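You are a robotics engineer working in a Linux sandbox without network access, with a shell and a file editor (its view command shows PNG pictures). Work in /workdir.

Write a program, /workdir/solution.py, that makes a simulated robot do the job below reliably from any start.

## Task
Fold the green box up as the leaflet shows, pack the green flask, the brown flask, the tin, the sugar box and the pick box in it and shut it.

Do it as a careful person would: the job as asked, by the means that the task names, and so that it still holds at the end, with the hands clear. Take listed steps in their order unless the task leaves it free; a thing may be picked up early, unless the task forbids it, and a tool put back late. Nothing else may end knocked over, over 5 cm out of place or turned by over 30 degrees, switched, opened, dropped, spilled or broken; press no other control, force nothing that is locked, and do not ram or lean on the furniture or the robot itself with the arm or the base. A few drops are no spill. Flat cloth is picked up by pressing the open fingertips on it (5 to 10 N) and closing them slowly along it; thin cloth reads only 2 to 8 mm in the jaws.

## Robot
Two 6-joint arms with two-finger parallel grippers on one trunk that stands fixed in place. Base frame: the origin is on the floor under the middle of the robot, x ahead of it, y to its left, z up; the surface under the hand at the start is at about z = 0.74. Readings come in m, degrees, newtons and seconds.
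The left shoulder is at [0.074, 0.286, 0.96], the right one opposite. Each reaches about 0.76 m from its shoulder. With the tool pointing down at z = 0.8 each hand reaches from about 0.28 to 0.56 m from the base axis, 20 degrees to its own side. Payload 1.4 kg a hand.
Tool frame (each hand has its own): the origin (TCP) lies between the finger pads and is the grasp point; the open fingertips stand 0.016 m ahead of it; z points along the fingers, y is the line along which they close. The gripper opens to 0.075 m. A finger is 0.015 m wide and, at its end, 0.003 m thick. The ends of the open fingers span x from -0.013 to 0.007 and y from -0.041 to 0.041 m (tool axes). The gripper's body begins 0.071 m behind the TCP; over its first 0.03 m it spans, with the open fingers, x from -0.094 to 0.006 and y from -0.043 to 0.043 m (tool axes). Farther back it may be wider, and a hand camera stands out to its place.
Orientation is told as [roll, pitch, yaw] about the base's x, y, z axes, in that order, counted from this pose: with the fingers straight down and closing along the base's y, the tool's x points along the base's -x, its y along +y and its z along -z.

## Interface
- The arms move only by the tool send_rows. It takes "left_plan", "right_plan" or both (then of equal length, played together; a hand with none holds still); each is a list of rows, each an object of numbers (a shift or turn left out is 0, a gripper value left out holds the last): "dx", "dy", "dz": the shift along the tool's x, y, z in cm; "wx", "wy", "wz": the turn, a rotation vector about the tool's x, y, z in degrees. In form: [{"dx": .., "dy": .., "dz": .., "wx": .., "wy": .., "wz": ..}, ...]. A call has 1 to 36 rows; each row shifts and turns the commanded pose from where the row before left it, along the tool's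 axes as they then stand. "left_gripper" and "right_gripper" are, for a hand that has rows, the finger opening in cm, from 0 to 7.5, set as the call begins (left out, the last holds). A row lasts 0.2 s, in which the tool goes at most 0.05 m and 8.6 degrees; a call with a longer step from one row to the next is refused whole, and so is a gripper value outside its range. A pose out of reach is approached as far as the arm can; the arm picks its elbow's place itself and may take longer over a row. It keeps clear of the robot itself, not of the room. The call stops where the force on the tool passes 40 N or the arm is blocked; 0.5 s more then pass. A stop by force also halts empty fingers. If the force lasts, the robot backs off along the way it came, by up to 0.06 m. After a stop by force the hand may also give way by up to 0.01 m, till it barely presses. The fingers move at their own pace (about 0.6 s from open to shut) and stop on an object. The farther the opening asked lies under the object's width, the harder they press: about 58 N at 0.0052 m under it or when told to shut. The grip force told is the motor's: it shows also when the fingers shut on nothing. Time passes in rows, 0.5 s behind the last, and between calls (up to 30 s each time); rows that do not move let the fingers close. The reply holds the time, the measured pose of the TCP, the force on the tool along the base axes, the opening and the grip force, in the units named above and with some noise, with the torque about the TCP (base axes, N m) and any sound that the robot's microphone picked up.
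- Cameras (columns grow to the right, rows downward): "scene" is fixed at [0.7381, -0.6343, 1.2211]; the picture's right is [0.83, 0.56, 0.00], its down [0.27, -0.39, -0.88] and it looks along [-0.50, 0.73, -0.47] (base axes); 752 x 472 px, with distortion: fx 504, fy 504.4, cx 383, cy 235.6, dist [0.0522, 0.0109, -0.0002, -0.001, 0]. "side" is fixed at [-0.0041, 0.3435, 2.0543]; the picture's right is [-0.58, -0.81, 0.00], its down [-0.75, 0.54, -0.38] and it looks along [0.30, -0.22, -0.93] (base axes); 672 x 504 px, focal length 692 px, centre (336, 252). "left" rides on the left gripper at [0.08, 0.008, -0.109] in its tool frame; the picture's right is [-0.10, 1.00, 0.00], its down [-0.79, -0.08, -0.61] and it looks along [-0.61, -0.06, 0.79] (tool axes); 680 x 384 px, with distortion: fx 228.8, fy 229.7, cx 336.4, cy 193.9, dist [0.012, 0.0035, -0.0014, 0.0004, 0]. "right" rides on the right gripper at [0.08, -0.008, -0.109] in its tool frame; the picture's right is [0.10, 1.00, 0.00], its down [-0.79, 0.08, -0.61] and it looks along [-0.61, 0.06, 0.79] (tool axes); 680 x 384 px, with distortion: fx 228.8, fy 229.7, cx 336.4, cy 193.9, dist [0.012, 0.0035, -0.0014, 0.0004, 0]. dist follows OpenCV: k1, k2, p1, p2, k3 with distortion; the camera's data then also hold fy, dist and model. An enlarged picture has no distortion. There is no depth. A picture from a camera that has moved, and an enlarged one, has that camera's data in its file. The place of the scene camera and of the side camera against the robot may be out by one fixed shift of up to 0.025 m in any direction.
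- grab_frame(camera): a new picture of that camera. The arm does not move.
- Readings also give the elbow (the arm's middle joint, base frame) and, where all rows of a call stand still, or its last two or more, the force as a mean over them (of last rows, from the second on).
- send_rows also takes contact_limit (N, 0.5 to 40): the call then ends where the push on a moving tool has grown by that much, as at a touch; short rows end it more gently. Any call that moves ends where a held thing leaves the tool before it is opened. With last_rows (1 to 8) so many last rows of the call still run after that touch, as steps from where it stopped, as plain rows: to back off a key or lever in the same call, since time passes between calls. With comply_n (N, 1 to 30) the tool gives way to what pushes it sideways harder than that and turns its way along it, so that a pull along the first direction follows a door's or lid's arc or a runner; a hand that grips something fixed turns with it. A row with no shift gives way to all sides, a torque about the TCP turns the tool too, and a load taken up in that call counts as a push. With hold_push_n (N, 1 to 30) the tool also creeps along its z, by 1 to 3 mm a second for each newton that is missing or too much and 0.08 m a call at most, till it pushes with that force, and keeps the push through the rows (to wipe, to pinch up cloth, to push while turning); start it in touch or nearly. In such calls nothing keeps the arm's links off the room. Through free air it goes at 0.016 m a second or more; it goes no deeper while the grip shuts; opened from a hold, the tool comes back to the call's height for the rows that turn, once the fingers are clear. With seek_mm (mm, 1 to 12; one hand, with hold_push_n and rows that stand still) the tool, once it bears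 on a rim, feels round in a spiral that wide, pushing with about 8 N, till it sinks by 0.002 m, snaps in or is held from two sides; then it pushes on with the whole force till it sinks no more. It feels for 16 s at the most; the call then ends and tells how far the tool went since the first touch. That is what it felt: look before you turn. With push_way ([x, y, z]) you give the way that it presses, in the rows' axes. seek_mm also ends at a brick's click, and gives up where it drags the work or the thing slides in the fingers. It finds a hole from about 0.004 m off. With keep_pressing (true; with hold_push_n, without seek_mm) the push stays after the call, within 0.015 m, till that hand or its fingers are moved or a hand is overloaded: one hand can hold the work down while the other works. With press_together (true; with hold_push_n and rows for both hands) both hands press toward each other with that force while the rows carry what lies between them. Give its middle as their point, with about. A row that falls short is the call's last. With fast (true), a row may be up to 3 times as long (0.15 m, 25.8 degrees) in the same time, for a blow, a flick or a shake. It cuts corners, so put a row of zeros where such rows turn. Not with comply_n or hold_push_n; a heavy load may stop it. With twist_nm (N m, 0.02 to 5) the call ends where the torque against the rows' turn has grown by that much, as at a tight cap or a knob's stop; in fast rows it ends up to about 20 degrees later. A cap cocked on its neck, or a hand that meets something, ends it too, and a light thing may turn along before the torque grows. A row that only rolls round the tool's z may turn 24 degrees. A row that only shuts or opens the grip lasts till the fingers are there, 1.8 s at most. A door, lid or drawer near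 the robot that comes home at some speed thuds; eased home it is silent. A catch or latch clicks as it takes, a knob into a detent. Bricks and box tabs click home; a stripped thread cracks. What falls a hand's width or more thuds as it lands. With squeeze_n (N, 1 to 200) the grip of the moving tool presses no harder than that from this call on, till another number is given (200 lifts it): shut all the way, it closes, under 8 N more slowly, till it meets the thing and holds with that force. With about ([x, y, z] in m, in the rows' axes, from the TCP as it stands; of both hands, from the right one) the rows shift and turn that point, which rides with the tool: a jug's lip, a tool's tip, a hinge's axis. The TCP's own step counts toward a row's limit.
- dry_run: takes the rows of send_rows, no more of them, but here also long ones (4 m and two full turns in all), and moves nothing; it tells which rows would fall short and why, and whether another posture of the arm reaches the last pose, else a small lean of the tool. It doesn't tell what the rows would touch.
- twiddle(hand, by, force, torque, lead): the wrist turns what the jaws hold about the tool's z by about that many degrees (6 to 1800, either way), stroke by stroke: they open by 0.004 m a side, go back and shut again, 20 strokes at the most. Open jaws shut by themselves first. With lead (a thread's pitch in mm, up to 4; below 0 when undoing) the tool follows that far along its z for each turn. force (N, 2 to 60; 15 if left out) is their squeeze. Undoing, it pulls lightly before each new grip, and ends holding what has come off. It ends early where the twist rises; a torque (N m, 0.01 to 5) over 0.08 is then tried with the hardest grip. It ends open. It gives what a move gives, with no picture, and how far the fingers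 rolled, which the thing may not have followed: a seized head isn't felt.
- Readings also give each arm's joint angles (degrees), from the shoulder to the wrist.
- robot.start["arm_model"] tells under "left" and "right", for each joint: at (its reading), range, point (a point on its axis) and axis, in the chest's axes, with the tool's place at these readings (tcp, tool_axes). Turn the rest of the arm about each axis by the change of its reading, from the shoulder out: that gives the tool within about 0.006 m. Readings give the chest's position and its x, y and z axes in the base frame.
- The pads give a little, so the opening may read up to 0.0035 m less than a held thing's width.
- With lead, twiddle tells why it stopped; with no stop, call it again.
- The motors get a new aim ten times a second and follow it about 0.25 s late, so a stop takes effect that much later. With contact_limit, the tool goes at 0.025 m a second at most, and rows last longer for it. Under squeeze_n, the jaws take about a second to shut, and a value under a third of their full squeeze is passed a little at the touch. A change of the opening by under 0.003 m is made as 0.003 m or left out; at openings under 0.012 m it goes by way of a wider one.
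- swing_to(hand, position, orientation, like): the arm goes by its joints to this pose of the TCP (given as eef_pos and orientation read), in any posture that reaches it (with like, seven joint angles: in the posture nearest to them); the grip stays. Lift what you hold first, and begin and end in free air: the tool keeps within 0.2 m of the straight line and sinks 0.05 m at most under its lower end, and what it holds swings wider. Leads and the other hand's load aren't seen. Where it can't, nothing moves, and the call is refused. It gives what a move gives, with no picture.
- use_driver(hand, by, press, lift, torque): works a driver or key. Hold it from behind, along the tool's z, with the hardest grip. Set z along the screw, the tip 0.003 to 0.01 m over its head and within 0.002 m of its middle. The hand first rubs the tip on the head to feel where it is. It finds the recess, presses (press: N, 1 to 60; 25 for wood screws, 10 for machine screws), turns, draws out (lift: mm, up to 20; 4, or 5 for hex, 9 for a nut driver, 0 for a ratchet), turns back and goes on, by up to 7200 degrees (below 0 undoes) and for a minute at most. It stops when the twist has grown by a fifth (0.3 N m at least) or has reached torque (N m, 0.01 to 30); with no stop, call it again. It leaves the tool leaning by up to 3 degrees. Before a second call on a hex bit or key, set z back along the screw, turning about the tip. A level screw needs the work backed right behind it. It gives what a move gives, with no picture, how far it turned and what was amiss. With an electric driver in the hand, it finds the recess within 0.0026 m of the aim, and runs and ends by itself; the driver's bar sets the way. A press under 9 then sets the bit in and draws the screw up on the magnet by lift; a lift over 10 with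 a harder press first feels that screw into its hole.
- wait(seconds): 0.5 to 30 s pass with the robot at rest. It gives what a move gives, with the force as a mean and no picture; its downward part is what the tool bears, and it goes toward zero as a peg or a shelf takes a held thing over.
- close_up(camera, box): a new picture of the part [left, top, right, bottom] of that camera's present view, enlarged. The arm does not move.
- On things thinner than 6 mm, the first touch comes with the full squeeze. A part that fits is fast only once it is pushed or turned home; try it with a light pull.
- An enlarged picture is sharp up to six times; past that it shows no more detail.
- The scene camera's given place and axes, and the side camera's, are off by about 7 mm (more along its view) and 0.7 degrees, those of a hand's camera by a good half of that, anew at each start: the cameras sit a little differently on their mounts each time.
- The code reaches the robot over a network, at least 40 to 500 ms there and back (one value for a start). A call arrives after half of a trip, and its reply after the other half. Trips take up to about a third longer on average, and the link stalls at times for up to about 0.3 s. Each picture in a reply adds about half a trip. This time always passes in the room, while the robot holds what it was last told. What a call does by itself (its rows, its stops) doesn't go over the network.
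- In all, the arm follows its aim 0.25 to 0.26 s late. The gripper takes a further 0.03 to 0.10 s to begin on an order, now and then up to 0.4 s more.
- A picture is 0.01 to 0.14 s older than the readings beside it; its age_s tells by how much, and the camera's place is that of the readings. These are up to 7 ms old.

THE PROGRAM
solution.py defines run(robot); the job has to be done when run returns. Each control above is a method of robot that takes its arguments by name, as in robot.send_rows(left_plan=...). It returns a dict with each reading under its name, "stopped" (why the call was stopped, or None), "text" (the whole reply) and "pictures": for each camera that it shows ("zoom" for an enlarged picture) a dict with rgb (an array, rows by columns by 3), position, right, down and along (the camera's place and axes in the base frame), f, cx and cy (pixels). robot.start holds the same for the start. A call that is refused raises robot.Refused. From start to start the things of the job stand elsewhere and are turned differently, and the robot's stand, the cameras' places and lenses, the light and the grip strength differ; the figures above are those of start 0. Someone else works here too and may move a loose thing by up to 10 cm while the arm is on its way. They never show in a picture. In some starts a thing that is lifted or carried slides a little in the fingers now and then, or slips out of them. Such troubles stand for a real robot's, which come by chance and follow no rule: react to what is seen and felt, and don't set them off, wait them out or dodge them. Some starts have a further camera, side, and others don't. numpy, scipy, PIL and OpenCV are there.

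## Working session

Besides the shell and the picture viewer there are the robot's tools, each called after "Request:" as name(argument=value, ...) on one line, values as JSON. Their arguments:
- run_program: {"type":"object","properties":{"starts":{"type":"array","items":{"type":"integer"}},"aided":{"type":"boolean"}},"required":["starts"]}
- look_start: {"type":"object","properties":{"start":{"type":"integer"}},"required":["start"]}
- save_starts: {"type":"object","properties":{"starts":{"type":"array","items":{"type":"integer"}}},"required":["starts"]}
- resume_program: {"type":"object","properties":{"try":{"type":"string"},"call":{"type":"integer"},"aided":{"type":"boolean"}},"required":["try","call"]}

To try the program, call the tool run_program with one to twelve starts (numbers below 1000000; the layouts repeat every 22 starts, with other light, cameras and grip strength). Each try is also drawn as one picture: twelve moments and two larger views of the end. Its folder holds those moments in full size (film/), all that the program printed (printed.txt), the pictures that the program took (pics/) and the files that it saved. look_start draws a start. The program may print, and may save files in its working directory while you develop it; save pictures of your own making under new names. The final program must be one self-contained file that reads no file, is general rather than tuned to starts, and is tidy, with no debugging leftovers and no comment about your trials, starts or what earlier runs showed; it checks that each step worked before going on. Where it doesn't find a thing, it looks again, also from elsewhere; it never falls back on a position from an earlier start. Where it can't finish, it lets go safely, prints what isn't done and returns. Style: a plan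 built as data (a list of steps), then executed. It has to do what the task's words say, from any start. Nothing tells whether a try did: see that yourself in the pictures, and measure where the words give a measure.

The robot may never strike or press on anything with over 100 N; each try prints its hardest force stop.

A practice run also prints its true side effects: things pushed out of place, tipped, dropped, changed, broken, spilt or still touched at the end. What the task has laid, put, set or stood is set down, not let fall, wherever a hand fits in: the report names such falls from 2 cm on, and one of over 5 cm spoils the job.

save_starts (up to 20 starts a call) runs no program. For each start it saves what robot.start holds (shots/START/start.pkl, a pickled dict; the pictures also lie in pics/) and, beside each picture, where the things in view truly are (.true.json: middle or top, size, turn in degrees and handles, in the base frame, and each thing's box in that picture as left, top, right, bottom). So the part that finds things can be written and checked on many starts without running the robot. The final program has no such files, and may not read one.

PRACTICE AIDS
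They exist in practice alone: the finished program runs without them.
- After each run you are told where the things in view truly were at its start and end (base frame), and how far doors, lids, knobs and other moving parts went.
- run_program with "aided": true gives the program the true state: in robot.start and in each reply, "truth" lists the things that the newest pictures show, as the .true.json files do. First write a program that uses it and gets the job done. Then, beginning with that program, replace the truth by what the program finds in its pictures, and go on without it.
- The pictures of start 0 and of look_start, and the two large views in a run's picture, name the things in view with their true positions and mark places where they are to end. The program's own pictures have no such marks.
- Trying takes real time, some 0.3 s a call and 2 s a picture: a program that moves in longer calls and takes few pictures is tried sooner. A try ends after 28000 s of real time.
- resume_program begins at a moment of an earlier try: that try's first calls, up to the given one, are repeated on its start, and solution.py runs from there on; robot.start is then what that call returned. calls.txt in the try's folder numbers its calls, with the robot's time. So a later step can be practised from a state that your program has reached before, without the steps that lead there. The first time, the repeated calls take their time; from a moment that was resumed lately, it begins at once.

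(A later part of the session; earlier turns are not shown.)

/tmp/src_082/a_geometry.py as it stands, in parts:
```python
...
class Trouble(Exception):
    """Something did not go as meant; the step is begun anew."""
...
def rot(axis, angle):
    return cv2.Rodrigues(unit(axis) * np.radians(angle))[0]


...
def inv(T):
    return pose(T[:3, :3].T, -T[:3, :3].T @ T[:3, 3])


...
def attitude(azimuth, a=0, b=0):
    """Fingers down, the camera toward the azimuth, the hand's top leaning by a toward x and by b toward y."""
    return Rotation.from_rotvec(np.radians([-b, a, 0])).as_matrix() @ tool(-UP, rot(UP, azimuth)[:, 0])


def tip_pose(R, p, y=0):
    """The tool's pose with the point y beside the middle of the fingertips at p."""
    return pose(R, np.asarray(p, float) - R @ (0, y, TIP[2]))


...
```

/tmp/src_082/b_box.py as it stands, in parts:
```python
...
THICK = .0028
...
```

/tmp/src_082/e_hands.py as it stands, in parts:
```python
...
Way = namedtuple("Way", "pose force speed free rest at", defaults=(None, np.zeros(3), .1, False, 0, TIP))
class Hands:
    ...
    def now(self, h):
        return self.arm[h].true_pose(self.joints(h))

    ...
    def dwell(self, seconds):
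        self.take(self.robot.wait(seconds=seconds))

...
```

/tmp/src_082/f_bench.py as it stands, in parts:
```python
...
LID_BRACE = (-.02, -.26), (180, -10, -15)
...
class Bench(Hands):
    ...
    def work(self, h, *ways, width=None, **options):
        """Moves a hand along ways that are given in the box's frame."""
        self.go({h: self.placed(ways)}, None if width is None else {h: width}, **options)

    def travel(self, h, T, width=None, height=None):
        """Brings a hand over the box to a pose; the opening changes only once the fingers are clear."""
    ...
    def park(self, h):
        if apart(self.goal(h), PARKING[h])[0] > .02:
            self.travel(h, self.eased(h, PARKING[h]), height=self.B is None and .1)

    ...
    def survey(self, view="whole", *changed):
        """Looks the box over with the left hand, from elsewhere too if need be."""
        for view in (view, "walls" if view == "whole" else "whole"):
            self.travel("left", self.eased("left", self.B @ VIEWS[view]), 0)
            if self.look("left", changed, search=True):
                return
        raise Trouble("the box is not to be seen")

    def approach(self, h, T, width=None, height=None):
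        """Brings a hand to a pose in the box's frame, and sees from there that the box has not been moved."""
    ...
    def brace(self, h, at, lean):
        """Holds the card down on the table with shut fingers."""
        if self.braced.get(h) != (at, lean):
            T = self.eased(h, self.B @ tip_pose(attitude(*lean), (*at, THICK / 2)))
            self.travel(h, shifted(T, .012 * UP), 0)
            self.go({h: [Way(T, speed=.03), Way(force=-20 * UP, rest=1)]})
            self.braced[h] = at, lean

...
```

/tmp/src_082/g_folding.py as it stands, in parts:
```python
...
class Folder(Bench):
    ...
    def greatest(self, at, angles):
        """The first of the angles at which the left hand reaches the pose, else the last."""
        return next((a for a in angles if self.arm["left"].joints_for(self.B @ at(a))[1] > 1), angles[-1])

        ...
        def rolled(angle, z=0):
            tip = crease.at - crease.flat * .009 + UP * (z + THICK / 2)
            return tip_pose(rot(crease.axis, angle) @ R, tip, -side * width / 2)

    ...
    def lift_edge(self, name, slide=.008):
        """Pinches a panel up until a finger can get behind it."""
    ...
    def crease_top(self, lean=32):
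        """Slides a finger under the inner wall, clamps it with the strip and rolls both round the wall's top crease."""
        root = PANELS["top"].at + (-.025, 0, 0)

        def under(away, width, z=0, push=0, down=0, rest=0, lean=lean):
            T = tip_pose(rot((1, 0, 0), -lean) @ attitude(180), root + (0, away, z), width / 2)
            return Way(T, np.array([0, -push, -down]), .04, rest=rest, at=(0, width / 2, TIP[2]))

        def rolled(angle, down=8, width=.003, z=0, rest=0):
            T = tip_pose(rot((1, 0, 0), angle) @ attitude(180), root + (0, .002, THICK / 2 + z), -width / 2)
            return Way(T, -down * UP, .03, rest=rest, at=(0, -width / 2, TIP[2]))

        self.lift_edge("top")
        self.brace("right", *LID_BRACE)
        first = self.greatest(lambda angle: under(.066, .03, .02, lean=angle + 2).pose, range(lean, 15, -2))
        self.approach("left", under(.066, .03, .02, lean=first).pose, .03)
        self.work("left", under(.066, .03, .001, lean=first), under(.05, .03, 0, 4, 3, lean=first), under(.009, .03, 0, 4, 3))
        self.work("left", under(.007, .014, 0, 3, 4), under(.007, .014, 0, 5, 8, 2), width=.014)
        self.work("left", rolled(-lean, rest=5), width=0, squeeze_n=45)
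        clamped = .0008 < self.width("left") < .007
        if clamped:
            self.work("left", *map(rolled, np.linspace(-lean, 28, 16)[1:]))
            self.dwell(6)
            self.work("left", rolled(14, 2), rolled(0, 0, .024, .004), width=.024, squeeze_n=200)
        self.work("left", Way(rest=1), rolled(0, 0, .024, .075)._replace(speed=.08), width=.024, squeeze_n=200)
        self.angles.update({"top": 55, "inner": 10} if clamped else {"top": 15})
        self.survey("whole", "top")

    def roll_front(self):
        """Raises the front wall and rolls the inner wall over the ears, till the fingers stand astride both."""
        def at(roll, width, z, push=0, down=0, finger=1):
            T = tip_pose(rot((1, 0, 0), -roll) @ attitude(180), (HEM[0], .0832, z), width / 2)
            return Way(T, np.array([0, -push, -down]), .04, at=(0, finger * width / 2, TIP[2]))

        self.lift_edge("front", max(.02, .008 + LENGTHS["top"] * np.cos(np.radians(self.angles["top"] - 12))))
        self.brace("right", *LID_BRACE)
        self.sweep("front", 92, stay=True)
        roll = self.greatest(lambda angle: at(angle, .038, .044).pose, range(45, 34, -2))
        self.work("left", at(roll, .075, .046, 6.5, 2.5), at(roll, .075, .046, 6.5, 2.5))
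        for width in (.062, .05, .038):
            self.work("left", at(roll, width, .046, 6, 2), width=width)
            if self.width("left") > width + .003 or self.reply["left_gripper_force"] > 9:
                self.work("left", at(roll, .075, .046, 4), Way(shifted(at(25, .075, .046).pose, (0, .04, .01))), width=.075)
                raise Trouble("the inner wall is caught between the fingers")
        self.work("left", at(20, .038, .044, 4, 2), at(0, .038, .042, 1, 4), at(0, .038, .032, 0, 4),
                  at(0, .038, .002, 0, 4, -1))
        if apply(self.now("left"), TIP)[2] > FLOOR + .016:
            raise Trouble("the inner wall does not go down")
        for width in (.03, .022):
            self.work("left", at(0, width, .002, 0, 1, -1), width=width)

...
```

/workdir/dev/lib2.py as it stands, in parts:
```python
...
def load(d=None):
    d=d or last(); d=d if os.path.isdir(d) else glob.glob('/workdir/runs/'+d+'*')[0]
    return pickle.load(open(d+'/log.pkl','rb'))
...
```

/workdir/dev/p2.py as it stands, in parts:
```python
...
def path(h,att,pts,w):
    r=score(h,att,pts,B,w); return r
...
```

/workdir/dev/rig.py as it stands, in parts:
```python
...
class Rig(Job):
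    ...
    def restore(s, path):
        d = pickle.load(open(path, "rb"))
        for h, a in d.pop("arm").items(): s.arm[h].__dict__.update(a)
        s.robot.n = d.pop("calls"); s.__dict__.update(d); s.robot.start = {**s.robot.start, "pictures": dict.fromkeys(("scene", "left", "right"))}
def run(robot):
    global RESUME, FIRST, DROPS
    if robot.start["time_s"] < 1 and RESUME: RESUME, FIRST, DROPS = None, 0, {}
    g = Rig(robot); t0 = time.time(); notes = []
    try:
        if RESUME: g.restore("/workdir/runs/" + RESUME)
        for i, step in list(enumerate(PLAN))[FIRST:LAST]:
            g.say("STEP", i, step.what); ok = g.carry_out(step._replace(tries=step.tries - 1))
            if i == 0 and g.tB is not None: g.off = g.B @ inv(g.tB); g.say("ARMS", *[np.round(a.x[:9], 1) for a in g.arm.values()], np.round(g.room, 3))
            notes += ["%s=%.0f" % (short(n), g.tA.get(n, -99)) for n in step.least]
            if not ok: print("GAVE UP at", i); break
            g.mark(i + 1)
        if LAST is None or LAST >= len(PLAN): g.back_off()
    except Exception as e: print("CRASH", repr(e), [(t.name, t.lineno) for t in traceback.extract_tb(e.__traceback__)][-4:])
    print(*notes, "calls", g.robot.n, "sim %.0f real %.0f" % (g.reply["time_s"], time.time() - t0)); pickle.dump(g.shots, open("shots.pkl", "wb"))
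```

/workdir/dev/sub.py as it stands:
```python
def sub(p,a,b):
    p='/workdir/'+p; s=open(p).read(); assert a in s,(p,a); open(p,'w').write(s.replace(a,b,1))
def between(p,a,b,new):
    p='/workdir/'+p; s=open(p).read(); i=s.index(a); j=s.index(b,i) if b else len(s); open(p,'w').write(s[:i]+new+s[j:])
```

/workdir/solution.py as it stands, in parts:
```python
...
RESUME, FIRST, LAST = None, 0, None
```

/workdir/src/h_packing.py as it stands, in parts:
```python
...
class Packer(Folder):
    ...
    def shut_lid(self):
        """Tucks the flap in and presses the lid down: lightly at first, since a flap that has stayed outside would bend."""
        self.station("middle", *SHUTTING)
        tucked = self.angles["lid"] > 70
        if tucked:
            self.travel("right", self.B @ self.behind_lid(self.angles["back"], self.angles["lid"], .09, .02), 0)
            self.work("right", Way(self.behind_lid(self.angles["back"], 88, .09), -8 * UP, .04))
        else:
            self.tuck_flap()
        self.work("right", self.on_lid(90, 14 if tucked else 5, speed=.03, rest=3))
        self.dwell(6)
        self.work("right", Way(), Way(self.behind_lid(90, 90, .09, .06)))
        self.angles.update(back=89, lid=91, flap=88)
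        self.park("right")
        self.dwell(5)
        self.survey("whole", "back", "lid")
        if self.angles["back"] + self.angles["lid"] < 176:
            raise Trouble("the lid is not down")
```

```bash
cd /workdir && for f in runs/07[4-9]_*/trace.txt runs/08*/trace.txt; do if grep -q "STEP 8 " $f; then echo -n "$(basename $(dirname $f)): "; awk '/STEP 8 /{p=1} /STEP 9 /{p=0} p' $f | grep "crease_top" | grep -v stopped | head -5 | awk '{printf "[v%s z%s", $5,$6; for(i=15;i<=NF;i++) if($i ~ /^w[0-9]/ || $i ~ /^(top|inner|front)=/) printf " %s", $i; if (NR==2) printf " bv%s", $18; printf "] "}' | sed 's/top=/T/g; s/inner=/I/g; s/front=/F/g'; echo; fi; done 2>/dev/null | cut -c1-200
```

```text
077_start4: [v165 z1 w30/2 F4 T18 I9] [v136 z0 w14/0 F8 T29 I13 bv-2] [v133 z2 w6/49 F3 T55 I5] [v133 z5 w3/56 T100 I20] [v134 z4 w3/56 T102] 
078_start10: [v171 z3 w30/2 T10 I18] [v148 z3 w30/1 F6 T12 I19 bv-2] [v137 z1 w14/0 T22 I21] [v134 z3 w6/52 F3 T54 I6] [v134 z4 w3/56 T95 I23] 
078_start4: [v176 z1 w30/2 T12 I9] [v139 z1 w14/0 F7 T24 I17 bv-5] [v135 z1 w2/56 F1 T53 I5] [v132 z6 w3/56 F4 T95 I19] [v132 z5 w3/56 T98 I17] 
078_start5: [v148 z2 w30/1 F6 T12 I20] [v138 z1 w14/0 T22 I22 bv0] [v135 z2 w6/45 F3 T53 I7] [v134 z4 w3/55 T95 I24] [v134 z4 w3/55 F1 T97 I22] 
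078_start7: [v151 z4 w30/2 F6 T15 I14] [v139 z3 w12/2 T24 I22 bv1] [v136 z4 w5/54 F3 T55 I5] [v135 z6 w3/58 T96 I22] [v135 z5 w3/58 F1 T99 I20] 
080_start1: [v151 z1 w30/1 F6 T14 I15] [v135 z1 w14/0 T27 bv-2] [v132 z2 w6/52 T52 I7] [v134 z5 w3/59 F3 T96 I21] [v134 z5 w3/60 T99 I18] 
080_start2: [v160 z4 w30/1 F5 T13 I20] [v141 z3 w15/0 F7 T17 I25 bv-3] [v138 z3 w3/57 F1 T50 I8] [v133 z5 w3/56 T91 I26] [v134 z4 w3/56 T95] 
080_start3: [v158 z4 w30/2 F6 T8 I24] [v141 z2 w12/1 T13 I32 bv2] [v138 z3 w3/50 F1 T44 I16] [v135 z5 w4/53 T84 I34] [v135 z4 w3/53 T90 I30] 
080_start6: [v174 z4 w30/2 T7 I17] [v140 z2 w14/0 F8 T15 I27 bv-0] [v136 z3 w2/49 F1 T51 I7] [v134 z5 w3/53 T93 I25] [v134 z4 w3/52 T96] 
080_start8: [v169 z4 w30/2 F2 T7 I23] [v144 z3 w14/0 F6 T12 I31 bv-0] [v139 z4 w3/53 F0 T35 I26] [v134 z4 w3/53 T100 I19] [v135 z4 w3/53 T102] 
080_start9: [v179 z4 w30/1 T10 I7] [v171 z13 w15/18 T14 I16 bv-0] [v153 z31 w2/60 T19 I40] [v127 z28 w2/59 T10 I108] [v127 z27 w2/59] 
082_start11: [v145 z3 w30/1 F6 T20 I8] [v134 z0 w13/6 F9 T31 I13 bv-1] [v131 z5 w9/38 T47 I5] [v126 z76 w24/2 F6 T33 I8] 
082_start12: [v148 z4 w30/2 F6 T11 I20] [v138 z2 w12/3 T18 I28 bv-1] [v136 z4 w6/46 F3 T53 I7] [v135 z4 w3/51 F1 T95 I23] [v135 z4 w3/51 T98] 
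082_start13: [v149 z5 w30/0 F6 T8 I21] [v137 z3 w13/4 T16 I30 bv-1] [v135 z4 w6/45 F3 T52 I8] [v135 z4 w3/57 F0 T95 I24] [v135 z4 w3/56 T97] 
082_start14: [v148 z5 w30/1 F7 T13 I18] [v138 z2 w13/2 T20 I25 bv1] [v135 z4 w7/45 F4 T51 I8] [v135 z4 w3/51 F1 T97 I22] [v136 z4 w3/51 T99] 
082_start15: [v146 z4 w30/1 F6 T10 I24] [v136 z2 w14/0 bv1] [v133 z5 w9/40 T48 I12] [v136 z76 w24/0 F3 T25 I18] [v132 z3 w30/0 T24 I18] 
082_start16: [v148 z4 w30/1 F7 T9 I25] [v138 z2 w12/5 T15 I32 bv-0] [v136 z3 w5/49 F3 T54 I6] [v134 z5 w3/53 F1 T95 I23] [v135 z4 w3/53 T97] 
082_start17: [v148 z4 w30/1 F6 T11 I18] [v138 z2 w14/1 F8 T17 I26 bv-3] [v135 z3 w4/52 F2 T55 I5] [v134 z5 w3/45 T96 I21] [v134 z5 w3/45 T98] 
082_start18: [v180 z4 w31/3 T2] [v175 z10 w15/10 I24 bv-1] [v169 z17 w11/34 I30] [v144 z80 w25/0 F6 T7 I21] [v185 z2 w31/4 F6 T2] 
082_start19: [v146 z3 w30/1 F7 T11 I22] [v137 z2 w13/12 T18 I28 bv-0] [v134 z4 w7/44 F4 T51 I9] [v135 z81 w24/0 T26 I15] [v138 z2 w30/0 T25 I15] 
082_start20: [v152 z4 w30/1 F6 T12 I18] [v140 z2 w12/2 T19 I26 bv-1] [v137 z3 w3/60 F1 T56 I3] [v134 z4 w2/60 T111 I6] [v134 z4 w2/60] 
082_start21: [v148 z4 w30/1 F7 T21 I9] [v137 z2 w13/7 F9 T32 I13 bv3] [v134 z6 w10/40 T49 I5] [v129 z78 w22/2 F6 T34 I10] 
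082_start9: [v146 z4 w30/2 F7 T17 I17] [v136 z3 w14/0 T25 bv-1] [v133 z5 w6/54 F3 T54 I6] [v133 z7 w3/59 T95 I22] [v133 z6 w3/59 T98 I20] 
```

```bash
cd /workdir && cat src/a_geometry.py | sed -n 1,246p
```

```text
"""Folds the green mailer box, packs the five goods in it and shuts it.

The left hand folds and packs; the right hand holds the blank, passes the goods over and
pushes the lid. Both arms are calibrated against the flat blank with their own cameras.
Lengths are in m, angles in degrees and forces in N unless a comment says otherwise.
"""
import functools
import itertools
import re
from collections import namedtuple

import cv2
import numpy as np
from scipy import ndimage
from scipy.optimize import least_squares
from scipy.spatial.transform import Rotation

HANDS = ("left", "right")
TABLE = 0.74
UP = np.array([0, 0, 1.])
TIP = np.array([0, 0, .016])          # the fingertips in the tool's frame
DOWN = np.diag([-1., 1., -1.])        # the tool's axes at orientation 0, 0, 0


class Trouble(Exception):
    """Something did not go as meant; the step is begun anew."""


# ---------------------------------------------------------------- poses

def unit(v):
    return np.asarray(v, float) / (np.linalg.norm(v) + 1e-12)


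def rot(axis, angle):
    return cv2.Rodrigues(unit(axis) * np.radians(angle))[0]


def rotvec(R):
    return np.degrees(Rotation.from_matrix(R).as_rotvec())


def pose(R=np.eye(3), p=(0, 0, 0)):
    T = np.eye(4)
    T[:3, :3], T[:3, 3] = R, p
    return T


def planar(x, y, z, yaw=0):
    return pose(rot(UP, yaw), (x, y, z))


def yaw_of(T):
    return np.degrees(np.arctan2(T[1, 0] - T[0, 1], T[0, 0] + T[1, 1]))


def inv(T):
    return pose(T[:3, :3].T, -T[:3, :3].T @ T[:3, 3])


def apply(T, p):
    return np.asarray(p, float) @ T[:3, :3].T + T[:3, 3]


def shifted(T, d):
    return pose(p=d) @ T


def hinged(axis, angle, at):
    R = rot(axis, angle)
    return pose(R, at - R @ at)


def nudge(T, d):
    """T after a shift d[:3] and a turn d[3:] (radians) along its own axes."""
    return T @ pose(Rotation.from_rotvec(d[3:]).as_matrix(), d[:3])


def blend(A, B, t):
    w = Rotation.from_matrix(A[:3, :3].T @ B[:3, :3]).as_rotvec()
    return pose(A[:3, :3] @ Rotation.from_rotvec(w * t).as_matrix(), A[:3, 3] * (1 - t) + B[:3, 3] * t)


def apart(A, B):
    """The distance and the angle between two poses."""
    D = inv(A) @ B
    return np.linalg.norm(D[:3, 3]), np.linalg.norm(rotvec(D[:3, :3]))


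def tool(z, x):
    z = unit(z)
    x = unit(x - z * np.dot(x, z))
    return np.column_stack([x, np.cross(z, x), z])


def attitude(azimuth, a=0, b=0):
    """Fingers down, the camera toward the azimuth, the hand's top leaning by a toward x and by b toward y."""
    return Rotation.from_rotvec(np.radians([-b, a, 0])).as_matrix() @ tool(-UP, rot(UP, azimuth)[:, 0])


def tip_pose(R, p, y=0):
    """The tool's pose with the point y beside the middle of the fingertips at p."""
    return pose(R, np.asarray(p, float) - R @ (0, y, TIP[2]))


# ---------------------------------------------------------------- arms

LIMITS = np.array([[-148, 173], [-88, 118], [2, 175], [-88, 88], [2, 178], [-118, 118.]])
STIFFNESS = np.array([80, 80, 80, 10, 10, 10])      # N m per radian
SAG = np.array([0, .09, .13, .35, .7, 0])           # unread give, degrees per N m
LATER = np.array([0, 0, 0, .09, .09, .09])          # s by which the wrist lags the big joints


def sign_of(h):
    return 1 if h == "left" else -1


def foot(h):
    return np.array([.06, .3 * sign_of(h), .96])


def read_pose(reply, h):
    R = Rotation.from_euler("xyz", reply[h + "_orientation"], degrees=True).as_matrix()
    return pose(R @ DOWN, reply[h + "_eef_pos"])


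def chain(h, q):
    """The tool's pose at the joint angles q, and a point on and the direction of each joint's axis."""
    s = sign_of(h)
    points = foot(h) + [[0, 0, 0], [.02, 0, 0], [.02, 0, .264], [-.04, 0, .509], [-.04, 0, .583], [-.04, 0, .583]]
    axes = np.array([[0, 0, -s], [0, 1, 0], [0, 1, 0], [0, 1, 0], [-s, 0, 0], [0, 1, 0.]])
    M, P, A = np.eye(4), [], []
    for p, a, angle in zip(points, axes, q):
        P.append(apply(M, p))
        A.append(M[:3, :3] @ a)
        M = M @ hinged(a, angle, p)
    return M @ pose(tool((0, -s, 0), (1, 0, 0)), (.064, .1337 * s, 1.543)), np.array(P), np.array(A)


def fk(h, q):
    return chain(h, q)[0]


def ik(h, T):
    """The joint angles for a pose of the tool, and their least margin to a limit."""
    s, x, z = sign_of(h), T[:3, 0], T[:3, 2]
    wrist = T[:3, 3] - .044 * x - .1663 * z - foot(h)
    out = unit(wrist * [1, 1, 0])
    pitch = np.arctan2(z @ out, z[2])
    pitch += 2 * np.pi * (pitch < -1)
    r, height = wrist @ out - .02 - .074 * np.sin(pitch), wrist[2] - .074 * np.cos(pitch)
    upper, fore, d = .264, np.hypot(.06, .245), np.hypot(r, height)
    bend = np.arccos(np.clip((d * d - upper ** 2 - fore ** 2) / (2 * upper * fore), -1, 1))
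    q2 = np.arctan2(r, height) - np.arctan2(fore * np.sin(bend), upper + fore * np.cos(bend))
    q3 = bend + np.arctan2(.06, .245)
    q5 = np.arccos(np.clip(-s * z @ np.cross(UP, out), -1, 1))
    across = np.cos(pitch) * out - np.sin(pitch) * UP
    q6 = np.arctan2(-s * np.cross(across, x) @ z, across @ x)
    q = np.degrees([-s * np.arctan2(out[1], out[0]), q2, q3, pitch - q2 - q3, q5, q6])
    return q, min((q - LIMITS[:, 0]).min(), (LIMITS[:, 1] - q).min(), (upper + fore - d) * 1000)


def weight(h, q):
    """The torque of the arm's own weight on each joint."""
    T, P, A = chain(h, q)
    links = list(zip((1.5, 1, .5, .9), [*(P[1:4] + P[2:5]) / 2, P[4] + T[:3, 2] * .05]))
    torques = [sum(A[j] @ np.cross(at - P[j], -9.81 * mass * UP) for mass, at in links[j - 1:]) for j in range(1, 5)]
    return np.array([0, *torques, 0])


def strain(h, q, load):
    """How far the joints' aim must lie beyond q to exert load: a force (base axes) and its place (tool axes)."""
    T, P, A = chain(h, q)
    return np.degrees(np.cross(A, apply(T, load[3:]) - P) @ load[:3] / STIFFNESS)


def friction(h, q, load):
    """By how much each joint trails its aim, and by how much it sags."""
    own = weight(h, q)
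    net = own - np.radians(strain(h, q, load)) * STIFFNESS
    return [.35, .15, .15, .7, .65, .6] + np.abs(net) * [.15, .15, .19, 1, 1, 0], own * [0, .03, .06, 0, 0, 0]


def camera_mount(h):
    s = sign_of(h)
    return pose(tool((-.61, -.06 * s, .79), (-.0977 * s, .9952, 0)), (.08, .008 * s, -.109))


class Arm:
    """Where a hand truly is for given joint readings, as learnt from its camera's views.

    The offsets of the joints, of the arm's foot and of the camera's mount are fitted; what they
    leave over is kept as a smooth function of the joint angles.
    """
    PRIOR = np.r_[2, 2, 2, 5, 2, 2, 20, 20, 12, .4, .4, 4, 4, 4, .5, .5, .5]      # degrees and mm
    SPREAD = np.array([5, 2, 1.5, .2, .2, .2])
    NOISE = np.array([.8, .8, .8, .2, .2, .2])

    def __init__(self, h):
        self.h, self.x, self.seen, self.rest = h, np.zeros(17), [], None

    @staticmethod
    def likeness(A, B):
        return np.exp(-.5 * (((A[:, None] - B[None]) / [35, 25, 25, 50, 70, 200]) ** 2).sum(-1))

    def rigid(self, q, x):
        base = pose(p=foot(self.h) - .04 * UP)
        return nudge(base, np.r_[x[6:9] / 1000, np.radians(x[9:11]), 0]) @ inv(base) @ fk(self.h, q + x[:6])

    def mount(self, x=None):
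        x = self.x if x is None else x
        return nudge(camera_mount(self.h), np.r_[x[11:14] / 1000, np.radians(x[14:])])

    def true_pose(self, q):
        T = self.rigid(q + weight(self.h, q) * SAG, self.x)
        if self.rest is None:
            return T
        d = (self.likeness(q[None], self.rest[0]) @ self.rest[1])[0]
        return pose(Rotation.from_rotvec(np.radians(d[3:])).as_matrix() @ T[:3, :3], T[:3, 3] + d[:3] / 1000)

    def joints_for(self, T):
        aim = T
        for _ in range(4):
            q = ik(self.h, aim)[0]
            true, read = self.true_pose(q), fk(self.h, q)
            aim = pose(T[:3, :3] @ true[:3, :3].T @ read[:3, :3], read[:3, 3] + T[:3, 3] - true[:3, 3])
        return ik(self.h, aim)

    def learn(self, q, camera):
        self.seen.append((q, q + weight(self.h, q) * SAG, camera))
        Q = np.array([s[0] for s in self.seen])
        spreads = [self.likeness(Q, Q) * s ** 2 + np.eye(len(Q)) * n ** 2 for s, n in zip(self.SPREAD, self.NOISE)]
        whiten = [np.linalg.inv(np.linalg.cholesky(K)) for K in spreads]

        def errors(x):
            pairs = [(C @ inv(self.mount(x)), self.rigid(sagged, x)) for _, sagged, C in self.seen]
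            return np.array([np.r_[(A - B)[:3, 3] * 1000, rotvec(A[:3, :3] @ B[:3, :3].T)] for A, B in pairs]).T

        def misfit(x):
            return np.concatenate([W @ e for W, e in zip(whiten, errors(x))] + [x / self.PRIOR])

        self.x = least_squares(misfit, self.x, max_nfev=3).x
        left_over = zip(self.SPREAD, spreads, errors(self.x))
        self.rest = Q, np.column_stack([s ** 2 * np.linalg.solve(K, e) for s, K, e in left_over])
```

```bash
cd /workdir && cat dev/sub.py; python - <<'EOF'
import sys; sys.path.insert(0,'dev')
from sub import *
sub('dev/rig.py', '''        if RESUME: g.restore("/workdir/runs/" + RESUME)
''', '''        if RESUME:
            import glob
            def off(p): r = pickle.load(open(p, "rb"))["reply"]; return abs(r["time_s"] - robot.start["time_s"]) * .001 + sum(np.abs(np.subtract(r[k], robot.start[k])).sum() for k in ("left_eef_pos", "right_eef_pos"))
            p = min(glob.glob("/workdir/runs/" + RESUME), key=off); FIRST = int(p.split("ck_")[-1][:-4]); print("from", p[14:], "%.4f" % off(p)); g.restore(p)
''')
EOF
cat > dev/mk.sh <<'EOF'
#!/bin/bash
# mk.sh final | mk.sh [LAST] [RUNPREFIX FIRST] [extra.py]
cd /workdir; cat src/*.py > solution.py
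[ "$1" = final ] && exit
cat dev/rig.py >> solution.py
if [ -n "$2" ]; then echo "RESUME, FIRST, LAST = '$2*/ck_$3.pkl', 0, ${1:-None}" >> solution.py; grep " CK $3\$" runs/$2*/trace.txt | sed 's#runs/##; s#/trace.txt##; s# mark CK.*##' | tr '\n' ' '; else echo "RESUME, FIRST, LAST = None, 0, ${1:-None}" >> solution.py; fi
[ -n "$4" ] && cat $4 >> solution.py
python -m py_compile solution.py
EOF
cat runs/082_start13/printed.txt; awk '/STEP 24 /{p=1} p' runs/082_start13/trace.txt | cut -c1-190 | head -50
```

```text
def sub(p,a,b):
    p='/workdir/'+p; s=open(p).read(); assert a in s,(p,a); open(p,'w').write(s.replace(a,b,1))
def between(p,a,b,new):
    p='/workdir/'+p; s=open(p).read(); i=s.index(a); j=s.index(b,i) if b else len(s); open(p,'w').write(s[:i]+new+s[j:])
Trying to fold the near side up: stopped in row 8 (left hand): the force on the tool passed its limit at 40 N (the readings are from after the stop); the commanded pose is now the measured one
Trying to shut the lid: the lid is not down
Trying to shut the lid: right hand out of reach, approached as far as the arm can: row 22 (row 22: the arm would meet the other arm; short by 0.008 m and 1.0 degrees)
Trying to shut the lid: right hand out of reach, approached as far as the arm can: row 22 (row 22: the arm would meet the other arm; short by 0.011 m and 1.0 degrees)
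Trying to shut the lid: right hand out of reach, approached as far as the arm can: row 22 (row 22: the arm would meet the other arm; short by 0.012 m and 1.0 degrees)
GAVE UP at 24
far=86 near=86 top=2 FFE=85 NFE=84 NBE=85 FBE=84 top=55 top=68 front=90 NBE=98 FBE=97 FW=86 NW=91 flap=75 back=27 back=42 lid=7 back=87 lid=85 calls 637 sim 1578 real 1700
584 run STEP 24 shut the lid
585 approach L 1 104 64 e 1 1 -1 F 0 -1 -1 w0/43 box -1 -4 -0   
586 approach LOOK n139 s0.86 c0.97 k1 B 427 276 2 box -4 2 0  
587 approach L 2 105 64 e 2 2 -1 F -0 -1 -1 w0/43 box -4 2 0   
588 settle L 5 105 64 e 5 2 -1 F -0 -0 -1 w0/43 box -4 2 0   
589 settle L -2 103 62 e -2 -0 -3 F 0 0 0 w0/43 box -4 2 0   
590 tuck_flap L 2 90 26 e 2 3 1 F 0 -1 -2 w0/43 box -4 2 0   
591 tuck_flap R -34 -233 120 e -4 1 -2 F 0 -1 1 w0/39 box -4 2 0   
592 tuck_flap R -27 -9 127 e 3 7 14 F -0 -1 -1 w0/39 box -4 4 -1 back=91 lid=44  
593 tuck_flap L 3 114 111 e 3 2 1 F 0 -1 -1 w0/43 box -4 4 -1 lid=62  
594 tuck_flap L 3 66 93 e 3 -1 2 F 0 -3 -2 w0/43 box -4 4 -1 back=88 lid=67 flap=104  
595 tuck_flap L 3 60 89 e 3 -3 -0 F -0 -4 -1 w0/43 box -4 4 -1 back=86 lid=70 flap=113  
596 tuck_flap L 3 66 53 e 3 -4 0 F -1 -3 -1 w0/43 box -4 2 -1 lid=85  
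597 tuck_flap R -31 -0 64 e -1 -6 -8 F -0 0 -4 w0/39 box -4 2 -1 lid=88 flap=111  
598 tuck_flap L 5 111 120 e 5 1 0 F -0 0 -0 w0/43 box -4 2 -1 NBE=90 flap=109  
599 shut_lid R -29 6 63 e 1 -2 6 F 0 1 -5 w0/39 box -4 2 -1 back=90 lid=85  
600 shut_lid R -29 7 63 e 1 -2 6 F 0 1 -5 w0/39 box -4 2 -1   
601 shut_lid R -29 7 119 e 1 -1 1 F 0 1 -0 w0/39 box -4 2 -1 back=87 flap=92  
602 park R -111 -573 212 e 2 1 3 F 0 0 -3 w0/39 box -4 2 -1 FW=88  
603 shut_lid R -112 -573 211 e 0 0 3 F 0 0 -3 w0/38 box -4 2 -1   
604 survey L -67 -31 211 e 3 -1 1 F -0 0 -2 w0/43 box -4 2 -1   
605 survey LOOK n245 s0.93 c0.86 k4 back:86~0.9/87 lid:86~1.1/85 B 425 278 0 box -1 -1 0  
606 back_off L -64 -33 211 e 3 -0 1 F -0 0 -1 w20/0 box -1 -1 0   
607 park L -121 195 199 e 2 2 0 F 0 0 -1 w20/0 box -1 -1 0   
608 anchor L -123 194 199 e -0 1 -0 F 0 -0 -0 w20/0 box -1 -1 0   
609 back_off R -99 -578 212 e -1 0 3 F 0 0 -3 w20/0 box -1 -1 0   
610 anchor R -104 -578 209 e -5 -1 0 F 1 0 -0 w20/0 box -1 -1 0   
611 survey L -70 -32 210 e 0 -2 0 F -0 0 -0 w0/43 box -1 -1 0   
612 survey LOOK n245 s0.93 c0.86 k4 back:86~0.9/87 lid:86~1.1/85 B 423 278 0 box 1 -0 0  
613 shut_lid R -9 -21 112 e 21 -21 23 F 6 19 -12 w0/43 box 1 -0 0 FBE=90  
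614 back_off L -66 -32 211 e 2 -2 1 F -0 0 -0 w20/0 box 1 -0 0   
615 park L -123 193 199 e -1 0 0 F 0 -0 -0 w20/0 box 1 -0 0   
616 anchor L -123 193 199 e -1 0 0 F 0 -0 -0 w20/0 box 1 -0 0   
617 back_off R -3 -16 164 e 5 5 2 F -0 0 -1 w20/0 box 1 -0 0   
618 park R -94 -571 192 e 2 7 -17 F -1 -2 12 w20/0 box 1 -0 0   
619 anchor R -103 -576 201 e -7 1 -8 F 1 -0 6 w20/0 box 1 -0 0   
620 survey L -70 -33 210 e 0 -3 -0 F -0 1 0 w0/43 box 1 -0 0   
621 survey LOOK n247 s0.94 c0.87 k4 back:87~0.8/87 lid:85~1.0/85 B 422 277 0 box 1 1 0  
622 shut_lid R -9 -22 113 e 21 -24 23 F 6 19 -12 w0/43 box 1 1 0   
623 back_off L -69 -32 210 e 1 -3 0 F -0 1 0 w20/0 box 1 1 0   
624 park L -123 194 198 e -1 -0 -1 F 0 -0 1 w20/0 box 1 1 0   
625 anchor L -123 194 198 e -2 -0 -1 F 0 -0 1 w20/0 box 1 1 0   
626 back_off R -3 -17 165 e 6 5 2 F 0 1 -2 w20/0 box 1 1 0   
627 park R -91 -572 192 e 5 4 -16 F -0 -1 10 w20/0 box 1 1 0   
628 anchor R -102 -576 203 e -6 0 -5 F 0 -0 4 w20/0 box 1 1 0   
629 survey L -68 -31 210 e 2 -1 0 F -0 0 -1 w0/43 box 1 1 0   
630 survey LOOK n249 s0.95 c0.86 k4 back:86~0.9/87 lid:86~1.1/85 B 423 278 0 box 1 -0 0  
631 shut_lid R -6 -23 111 e 24 -23 22 F 6 20 -13 w0/43 box 1 -0 0   
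632 back_off L -68 -32 211 e 2 -1 1 F -0 0 -1 w20/0 box 1 -0 0   
633 park L -125 194 200 e -4 0 1 F 0 -0 0 w20/0 box 1 -0 0   
```

```bash
cd /workdir && python - <<'EOF'
import sys; sys.path.insert(0,'dev')
from sub import *
sub('src/h_packing.py', '''        if tucked:
            self.travel("right"''', '''        if tucked:
            self.park("left")
            self.travel("right"''')
between('src/g_folding.py', '''        self.lift_edge("top")
        self.brace("right", *LID_BRACE)
        first''', '''    def roll_front''', '''        def seated():
            """Shuts the jaws on the strip, a little farther out each time that they meet the front wall."""
            for away in (.009, .013, .017):
                self.work("left", under(away, .014, 0, 1, 2), under(away, .014, 0, 1, 4, 2), width=.014, squeeze_n=200)
                self.work("left", rolled(-lean, away=away - .006, rest=5), width=0, squeeze_n=45)
                if self.width("left") < .0075:
                    return self.width("left") > .0008

        self.lift_edge("top")
        self.brace("right", *LID_BRACE)
        first = self.greatest(lambda angle: under(.066, .03, .02, lean=angle + 2).pose, range(lean, 15, -2))
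        self.approach("left", under(.066, .03, .02, lean=first).pose, .03)
        self.work("left", under(.066, .03, .001, lean=first), under(.049, .03, 0, 2, 3, lean=first),
                  under(.04, .03, .017, 2, lean=first), under(.009, .03, 0, 4, 3, 1))
        if (inv(self.B) @ self.now("left") - under(.009, .03).pose)[1, 3] < .018 and seated():
            self.work("left", *map(rolled, np.linspace(-lean, 28, 16)[1:]))
            self.dwell(6)
            self.work("left", rolled(14, 2), rolled(0, 0, .024, .004), width=.024, squeeze_n=200)
            self.work("left", Way(rest=1), rolled(0, 0, .024, .075, .02)._replace(speed=.08))
            self.angles.update(top=55, inner=10)
            return self.survey("whole", "top")
        self.work("left", Way(rest=3), under(.066, .03, .015, lean=first), under(.075, .03, .06, lean=first),
                  width=.03, squeeze_n=200)
        self.angles["top"] = 0
        raise Trouble("the fingers do not get hold of the strip")

''')
sub('src/g_folding.py', '''        def rolled(angle, down=8, width=.003, z=0, rest=0):
            T = tip_pose(rot((1, 0, 0), angle) @ attitude(180), root + (0, .002, THICK / 2 + z), -width / 2)''', '''        def rolled(angle, down=8, width=.003, z=0, away=.002, rest=0):
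            T = tip_pose(rot((1, 0, 0), angle) @ attitude(180), root + (0, away, THICK / 2 + z), -width / 2)''')
EOF
dev/mk.sh 11 082 8; cat dev/mock.py | head -60; export OMP_NUM_THREADS=1; timeout 500 python dev/mock.py 5 2>&1 | tail -5
```

```text
082_start11:193 082_start12:190 082_start13:190 082_start14:164 082_start15:188 082_start16:246 082_start17:175 082_start18:191 082_start19:190 082_start20:184 082_start21:184 082_start9:185 """Ideal robot and ideal eyes, to catch crashes and reach problems: mock.py starts..."""
import sys, os, glob, json, pickle, io, contextlib, time, traceback
ns={}; exec(compile(open('/workdir/solution.py').read(),'solution.py','exec'),ns); globals().update(ns)
D='/tmp/mock%d'%os.getpid(); os.makedirs(D,exist_ok=True); os.chdir(D); VERB=os.environ.get('V')
class R:
    class Refused(Exception): pass
    def __init__(s,k):
        s.start=pickle.load(open('/workdir/shots/%d/start.pkl'%k,'rb')); s.cmd={h:read_pose(s.start,h) for h in HANDS}; s.r=dict(s.start); s.rows=0; s.low=(9,); s.T={}; s.margin=(99,'')
        for f in glob.glob('/workdir/shots/%d/pics/*.true.json'%k):
            for t in json.load(open(f))['things']: s.T[t['name']]=t
    def send_rows(s,**a):
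        s.rows+=len(a.get('left_plan') or a['right_plan']); assert len(a.get('left_plan') or a['right_plan'])<=36
        for h in HANDS:
            for r in a.get(h+'_plan',[]):
                d=[r.get(x,0) for x in('dx','dy','dz','wx','wy','wz')]
                assert np.linalg.norm(d[:3])<=5 and np.linalg.norm(d[3:])<=8.6,d
                s.cmd[h]=nudge(s.cmd[h],np.r_[np.array(d[:3])/100,np.radians(d[3:])]); s.low=min(s.low,(round(s.cmd[h][0,3],3),h,[f.name for f in traceback.extract_stack() if f.name not in('go','work','travel','send','call','send_rows')][-2:])) if s.cmd[h][0,3]<s.low[0] else s.low
            T=fk(h,s.job.aim[h]); s.r[h+'_eef_pos']=list(T[:3,3]); s.r[h+'_orientation']=list(Rotation.from_matrix(T[:3,:3]@DOWN).as_euler('xyz',degrees=True))
            if h+'_gripper' in a: s.r[h+'_gripper_width']=max(a[h+'_gripper']/100,.009*(a.get('squeeze_n') in (25,30)),.003*(a.get('squeeze_n')==45),s.job.span*(a.get('squeeze_n',99) in (6,12,24)) if hasattr(s.job,'span') else 0)
        return dict(s.r,pictures={},stopped=None,text='',heard='click' if a.get('squeeze_n')==25 else None)
    def swing_to(s,**a): return s.wait(0)
    def wait(s,seconds): return dict(s.r,pictures={},stopped=None,text='')
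class M(ns['Rig']):
    def find_flat(s): b=s.robot.r.T['green box']; return planar(*b['centre'][:2],FLOOR,b['yaw']+180)
    def learn(s,h,T): s.travel(h,s.eased(h,T),0,.09); s.arm[h].seen.append(0)
    def look(s,h,changed=(),search=False): return True
    def mark(s,n): pass
    def spot(s,h,near,span,*w):
        F={}
        for name in GOODS:
            t=s.robot.r.T[name]; X=s.B@s.intray[name] if name in s.intray else s.at.get(name,planar(*t['centre'][:2],TABLE+BOARD,t['yaw']))
            if np.abs(X[:2,3]-near[:2]).max()<span+.01: F[name]=X
        s.lying.update(F); return F
    def let_go(s):
        name=s.carried[1]; super().let_go(); X=s.at[name]=s.lying[name]; s.intray.pop(name,0)
        if X[1,3]>.15: s.intray[name]=inv(s.B)@X
    def shove(s,h,name,X,*a):
        Y=super().shove(h,name,X,*a); print('shove',name,None if Y is None else np.round((Y-X)[:2,3],3))
        if Y is not None:
            s.at[name]=Y
            if name in s.intray: s.intray[name]=inv(s.B)@Y
        return Y
    def take_up(s,h,name,X,grasp):
        s.span=grasp.opening-.009
        if VERB: print(h[0],name[:5],np.round(grasp.take[:3,2],2),round(grasp.opening*1000),round(grasp.gap*1000))
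        super().take_up(h,name,X,grasp)
    def __init__(s,robot):
        super().__init__(robot); robot.job=s; s.at={}; s.intray={}
    def track(s,h,ways):
        rows=super().track(h,ways); Q=np.array([r[0] for r in rows]); m=np.minimum(Q-LIMITS[:,0],LIMITS[:,1]-Q); m[:,2]=Q[:,2]-14-10; r=s.robot.r
        if m.min()<r.margin[0]: r.margin=(round(m.min()),h,'J%d'%(m.min(0).argmin()+1),*[f.name for f in traceback.extract_stack() if f.name not in('go','work','travel','track','<dictcomp>')][-2:])
        return rows
ns['Rig']=M
for k in map(int,sys.argv[1:]):
    r=R(k); t0=time.time(); print(k,end=' '); buf=io.StringIO()
    with contextlib.redirect_stdout(buf): ns['run'](r)
    L=buf.getvalue().splitlines(); print(*dict.fromkeys(L[:-1]),L[-1][L[-1].index('calls'):][:9],'rows',r.rows,r.low,r.margin,'cpu %.0f'%(time.time()-t0),sep=' | ')
5 calls 180 | rows | 1856 | (np.float64(0.247), 'left', ['lift_edge', 'pinch']) | (1, 'right', 'J4', 'station', 'park') | cpu 6
```

Request:
resume_program(try="082_start18", call=191, aided=true)

```text
start 18: the program ran to its end; ended at 696 s after 76 calls; force stops 0; side effects: kit box lid is still touched; picture: runs/083_start18/film.png
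truly, at the start (base frame, m): green box middle [0.457, 0.21, 0.741], turned 172.0 degrees; green flask middle [0.523, -0.322, 0.758], turned 101.0 degrees; green box inside top [0.457, 0.209, 0.743], turned 172.0 degrees; brown flask middle [0.598, -0.307, 0.758], turned 101.0 degrees; tin middle [0.399, -0.392, 0.757], turned 101.0 degrees; sugar box middle [0.381, -0.304, 0.758], turned 101.0 degrees; pick box middle [0.456, -0.335, 0.757], turned 101.0 degrees; green box right lid wing middle [0.306, 0.014, 0.741], turned to 0.0 degrees (shut 90.0, open 0.0); green box right back ear middle [0.31, 0.122, 0.741], turned to 0.0 degrees (shut 90.0, open 0.0); green box lid middle [0.428, 0.001, 0.741], turned to 0.0 degrees (shut 90.0, open 0.0); green box lid flap middle [0.415, -0.097, 0.741], turned to 0.0 degrees (shut 90.0, open 0.0); green box back wall middle [0.442, 0.103, 0.741], turned to -0.0 degrees (shut 90.0, open 0.0); green box right side middle [0.325, 0.228, 0.741], turned to 0.0 degrees (shut 90.0, open 0.0); green box left lid wing middle [0.549, -0.019, 0.741], turned to 0.0 degrees (shut 90.0, open 0.0); green box left back ear middle [0.574, 0.086, 0.741], turned to 0.0 degrees (shut 90.0, open 0.0); green box right front ear middle [0.34, 0.335, 0.741], turned to -0.0 degrees (shut 90.0, open 0.0)
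truly, at the end (base frame, m): green box middle [0.426, 0.337, 0.742], turned 180.0 degrees; green flask middle [0.523, -0.322, 0.758], turned 101.0 degrees; green box inside top [0.426, 0.336, 0.743], turned 180.0 degrees; brown flask middle [0.598, -0.307, 0.758], turned 101.0 degrees; tin middle [0.399, -0.392, 0.757], turned 101.0 degrees; sugar box middle [0.381, -0.304, 0.758], turned 101.0 degrees; pick box middle [0.456, -0.335, 0.757], turned 101.0 degrees; green box wall top middle [0.426, 0.416, 0.794], turned to 91.9 degrees (shut 90.0, open 0.0); green box lid middle [0.424, 0.126, 0.741], turned to 0.0 degrees (shut 90.0, open 0.0); green box lid flap middle [0.424, 0.027, 0.742], turned to 0.1 degrees (shut 90.0, open 0.0); green box inner wall middle [0.426, 0.412, 0.768], turned to 87.3 degrees (shut 90.0, open 0.0); green box front wall middle [0.426, 0.419, 0.768], turned to 89.5 degrees (shut 90.0, open 0.0); green box left front ear middle [0.503, 0.415, 0.768], turned to 89.6 degrees (shut 90.0, open 0.0); green box right front ear middle [0.349, 0.416, 0.768], turned to 89.6 degrees (shut 90.0, open 0.0); green box right lid wing middle [0.302, 0.123, 0.742], turned to 0.1 degrees (shut 90.0, open 0.0); green box left side middle [0.532, 0.337, 0.768], turned to 89.5 degrees (shut 90.0, open 0.0)
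truly, parts that move: green box right lid wing turns from 90 (shut) to 0 (open) degrees: 0 at the start, 0 to 0.1 on the way, 0.1 at the end; green box right back ear turns from 90 (shut) to 0 (open) degrees: 0 at the start, -21.4 to 148 on the way, 86.2 at the end; green box lid turns from 90 (shut) to 0 (open) degrees: 0 at the start, 0 to 2.2 on the way, 0 at the end; green box lid flap turns from 90 (shut) to 0 (open) degrees: 0 at the start, 0 to 0.1 on the way, 0.1 at the end; green box back wall turns from 90 (shut) to 0 (open) degrees: -0 at the start, -0.9 to -0 on the way, -0 at the end; green box right side turns from 90 (shut) to 0 (open) degrees: 0 at the start, 0 to 145.1 on the way, 89.6 at the end; green box left lid wing turns from 90 (shut) to 0 (open) degrees: 0 at the start, 0 to 0.1 on the way, 0.1 at the end; green box left back ear turns from 90 (shut) to 0 (open) degrees: 0 at the start, -22 to 147.8 on the way, 84.9 at the end
from 082_start18/ck_8.pkl 0.0006
Trying to crease the top of the front wall: the left hand does not reach so far
top=56 top=69 front=90 calls 267 sim 696 real 209
```

Request:
resume_program(try="082_start11", call=193, aided=true)

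```text
start 11: the program ran to its end; ended at 698 s after 60 calls; force stops 0; side effects: kit box lid is still touched; picture: runs/084_start11/film.png
truly, at the start (base frame, m): green box middle [0.406, 0.259, 0.741], turned -178.0 degrees; green flask middle [0.309, -0.268, 0.758], turned 1.0 degrees; green box inside top [0.406, 0.257, 0.743], turned -178.0 degrees; brown flask middle [0.31, -0.344, 0.758], turned 1.0 degrees; tin middle [0.263, -0.133, 0.757], turned 1.0 degrees; sugar box middle [0.353, -0.132, 0.758], turned 1.0 degrees; pick box middle [0.309, -0.199, 0.757], turned 1.0 degrees; green box right lid wing middle [0.29, 0.041, 0.741], turned to 0.0 degrees (shut 90.0, open 0.0); kit goods board middle [0.31, -0.237, 0.744], turned 1.0 degrees; green box right back ear middle [0.276, 0.148, 0.741], turned to 0.0 degrees (shut 90.0, open 0.0); green box lid middle [0.412, 0.048, 0.741], turned to 0.0 degrees (shut 90.0, open 0.0); green box back wall middle [0.409, 0.151, 0.741], turned to -0.0 degrees (shut 90.0, open 0.0); green box lid flap middle [0.415, -0.051, 0.741], turned to 0.0 degrees (shut 90.0, open 0.0); green box right side middle [0.273, 0.255, 0.741], turned to 0.0 degrees (shut 90.0, open 0.0); green box left lid wing middle [0.535, 0.048, 0.741], turned to 0.0 degrees (shut 90.0, open 0.0); green box left back ear middle [0.542, 0.156, 0.741], turned to 0.0 degrees (shut 90.0, open 0.0)
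truly, at the end (base frame, m): green box middle [0.427, 0.352, 0.742], turned 180.0 degrees; green flask middle [0.309, -0.268, 0.758], turned 1.0 degrees; green box inside top [0.427, 0.35, 0.743], turned 180.0 degrees; brown flask middle [0.31, -0.344, 0.758], turned 1.0 degrees; tin middle [0.263, -0.133, 0.757], turned 1.0 degrees; sugar box middle [0.353, -0.132, 0.758], turned 1.0 degrees; pick box middle [0.309, -0.199, 0.757], turned 1.0 degrees; green box wall top middle [0.428, 0.43, 0.794], turned to 91.1 degrees (shut 90.0, open 0.0); green box lid flap middle [0.425, 0.042, 0.742], turned to 0.1 degrees (shut 90.0, open 0.0); green box lid middle [0.426, 0.141, 0.741], turned to 0.0 degrees (shut 90.0, open 0.0); green box inner wall middle [0.428, 0.427, 0.768], turned to 88.2 degrees (shut 90.0, open 0.0); green box front wall middle [0.428, 0.434, 0.768], turned to 89.5 degrees (shut 90.0, open 0.0); green box left front ear middle [0.505, 0.43, 0.768], turned to 89.6 degrees (shut 90.0, open 0.0); green box right front ear middle [0.351, 0.431, 0.768], turned to 89.6 degrees (shut 90.0, open 0.0); green box right lid wing middle [0.303, 0.138, 0.742], turned to 0.1 degrees (shut 90.0, open 0.0); green box left side middle [0.534, 0.351, 0.768], turned to 90.4 degrees (shut 90.0, open 0.0)
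truly, parts that move: green box right lid wing turns from 90 (shut) to 0 (open) degrees: 0 at the start, 0 to 0.1 on the way, 0.1 at the end; green box right back ear turns from 90 (shut) to 0 (open) degrees: 0 at the start, -19.4 to 147 on the way, 86.1 at the end; green box lid turns from 90 (shut) to 0 (open) degrees: 0 at the start, 0 to 1.1 on the way, 0 at the end; green box back wall turns from 90 (shut) to 0 (open) degrees: -0 at the start, -1.2 to -0 on the way, -0 at the end; green box lid flap turns from 90 (shut) to 0 (open) degrees: 0 at the start, 0 to 0.1 on the way, 0.1 at the end; green box right side turns from 90 (shut) to 0 (open) degrees: 0 at the start, 0 to 144.5 on the way, 90.1 at the end; green box left lid wing turns from 90 (shut) to 0 (open) degrees: 0 at the start, 0 to 0.1 on the way, 0.1 at the end; green box left back ear turns from 90 (shut) to 0 (open) degrees: 0 at the start, -27.9 to 147.6 on the way, 84.7 at the end
from 082_start11/ck_8.pkl 0.0012
top=57 top=74 front=90 calls 253 sim 698 real 204
```

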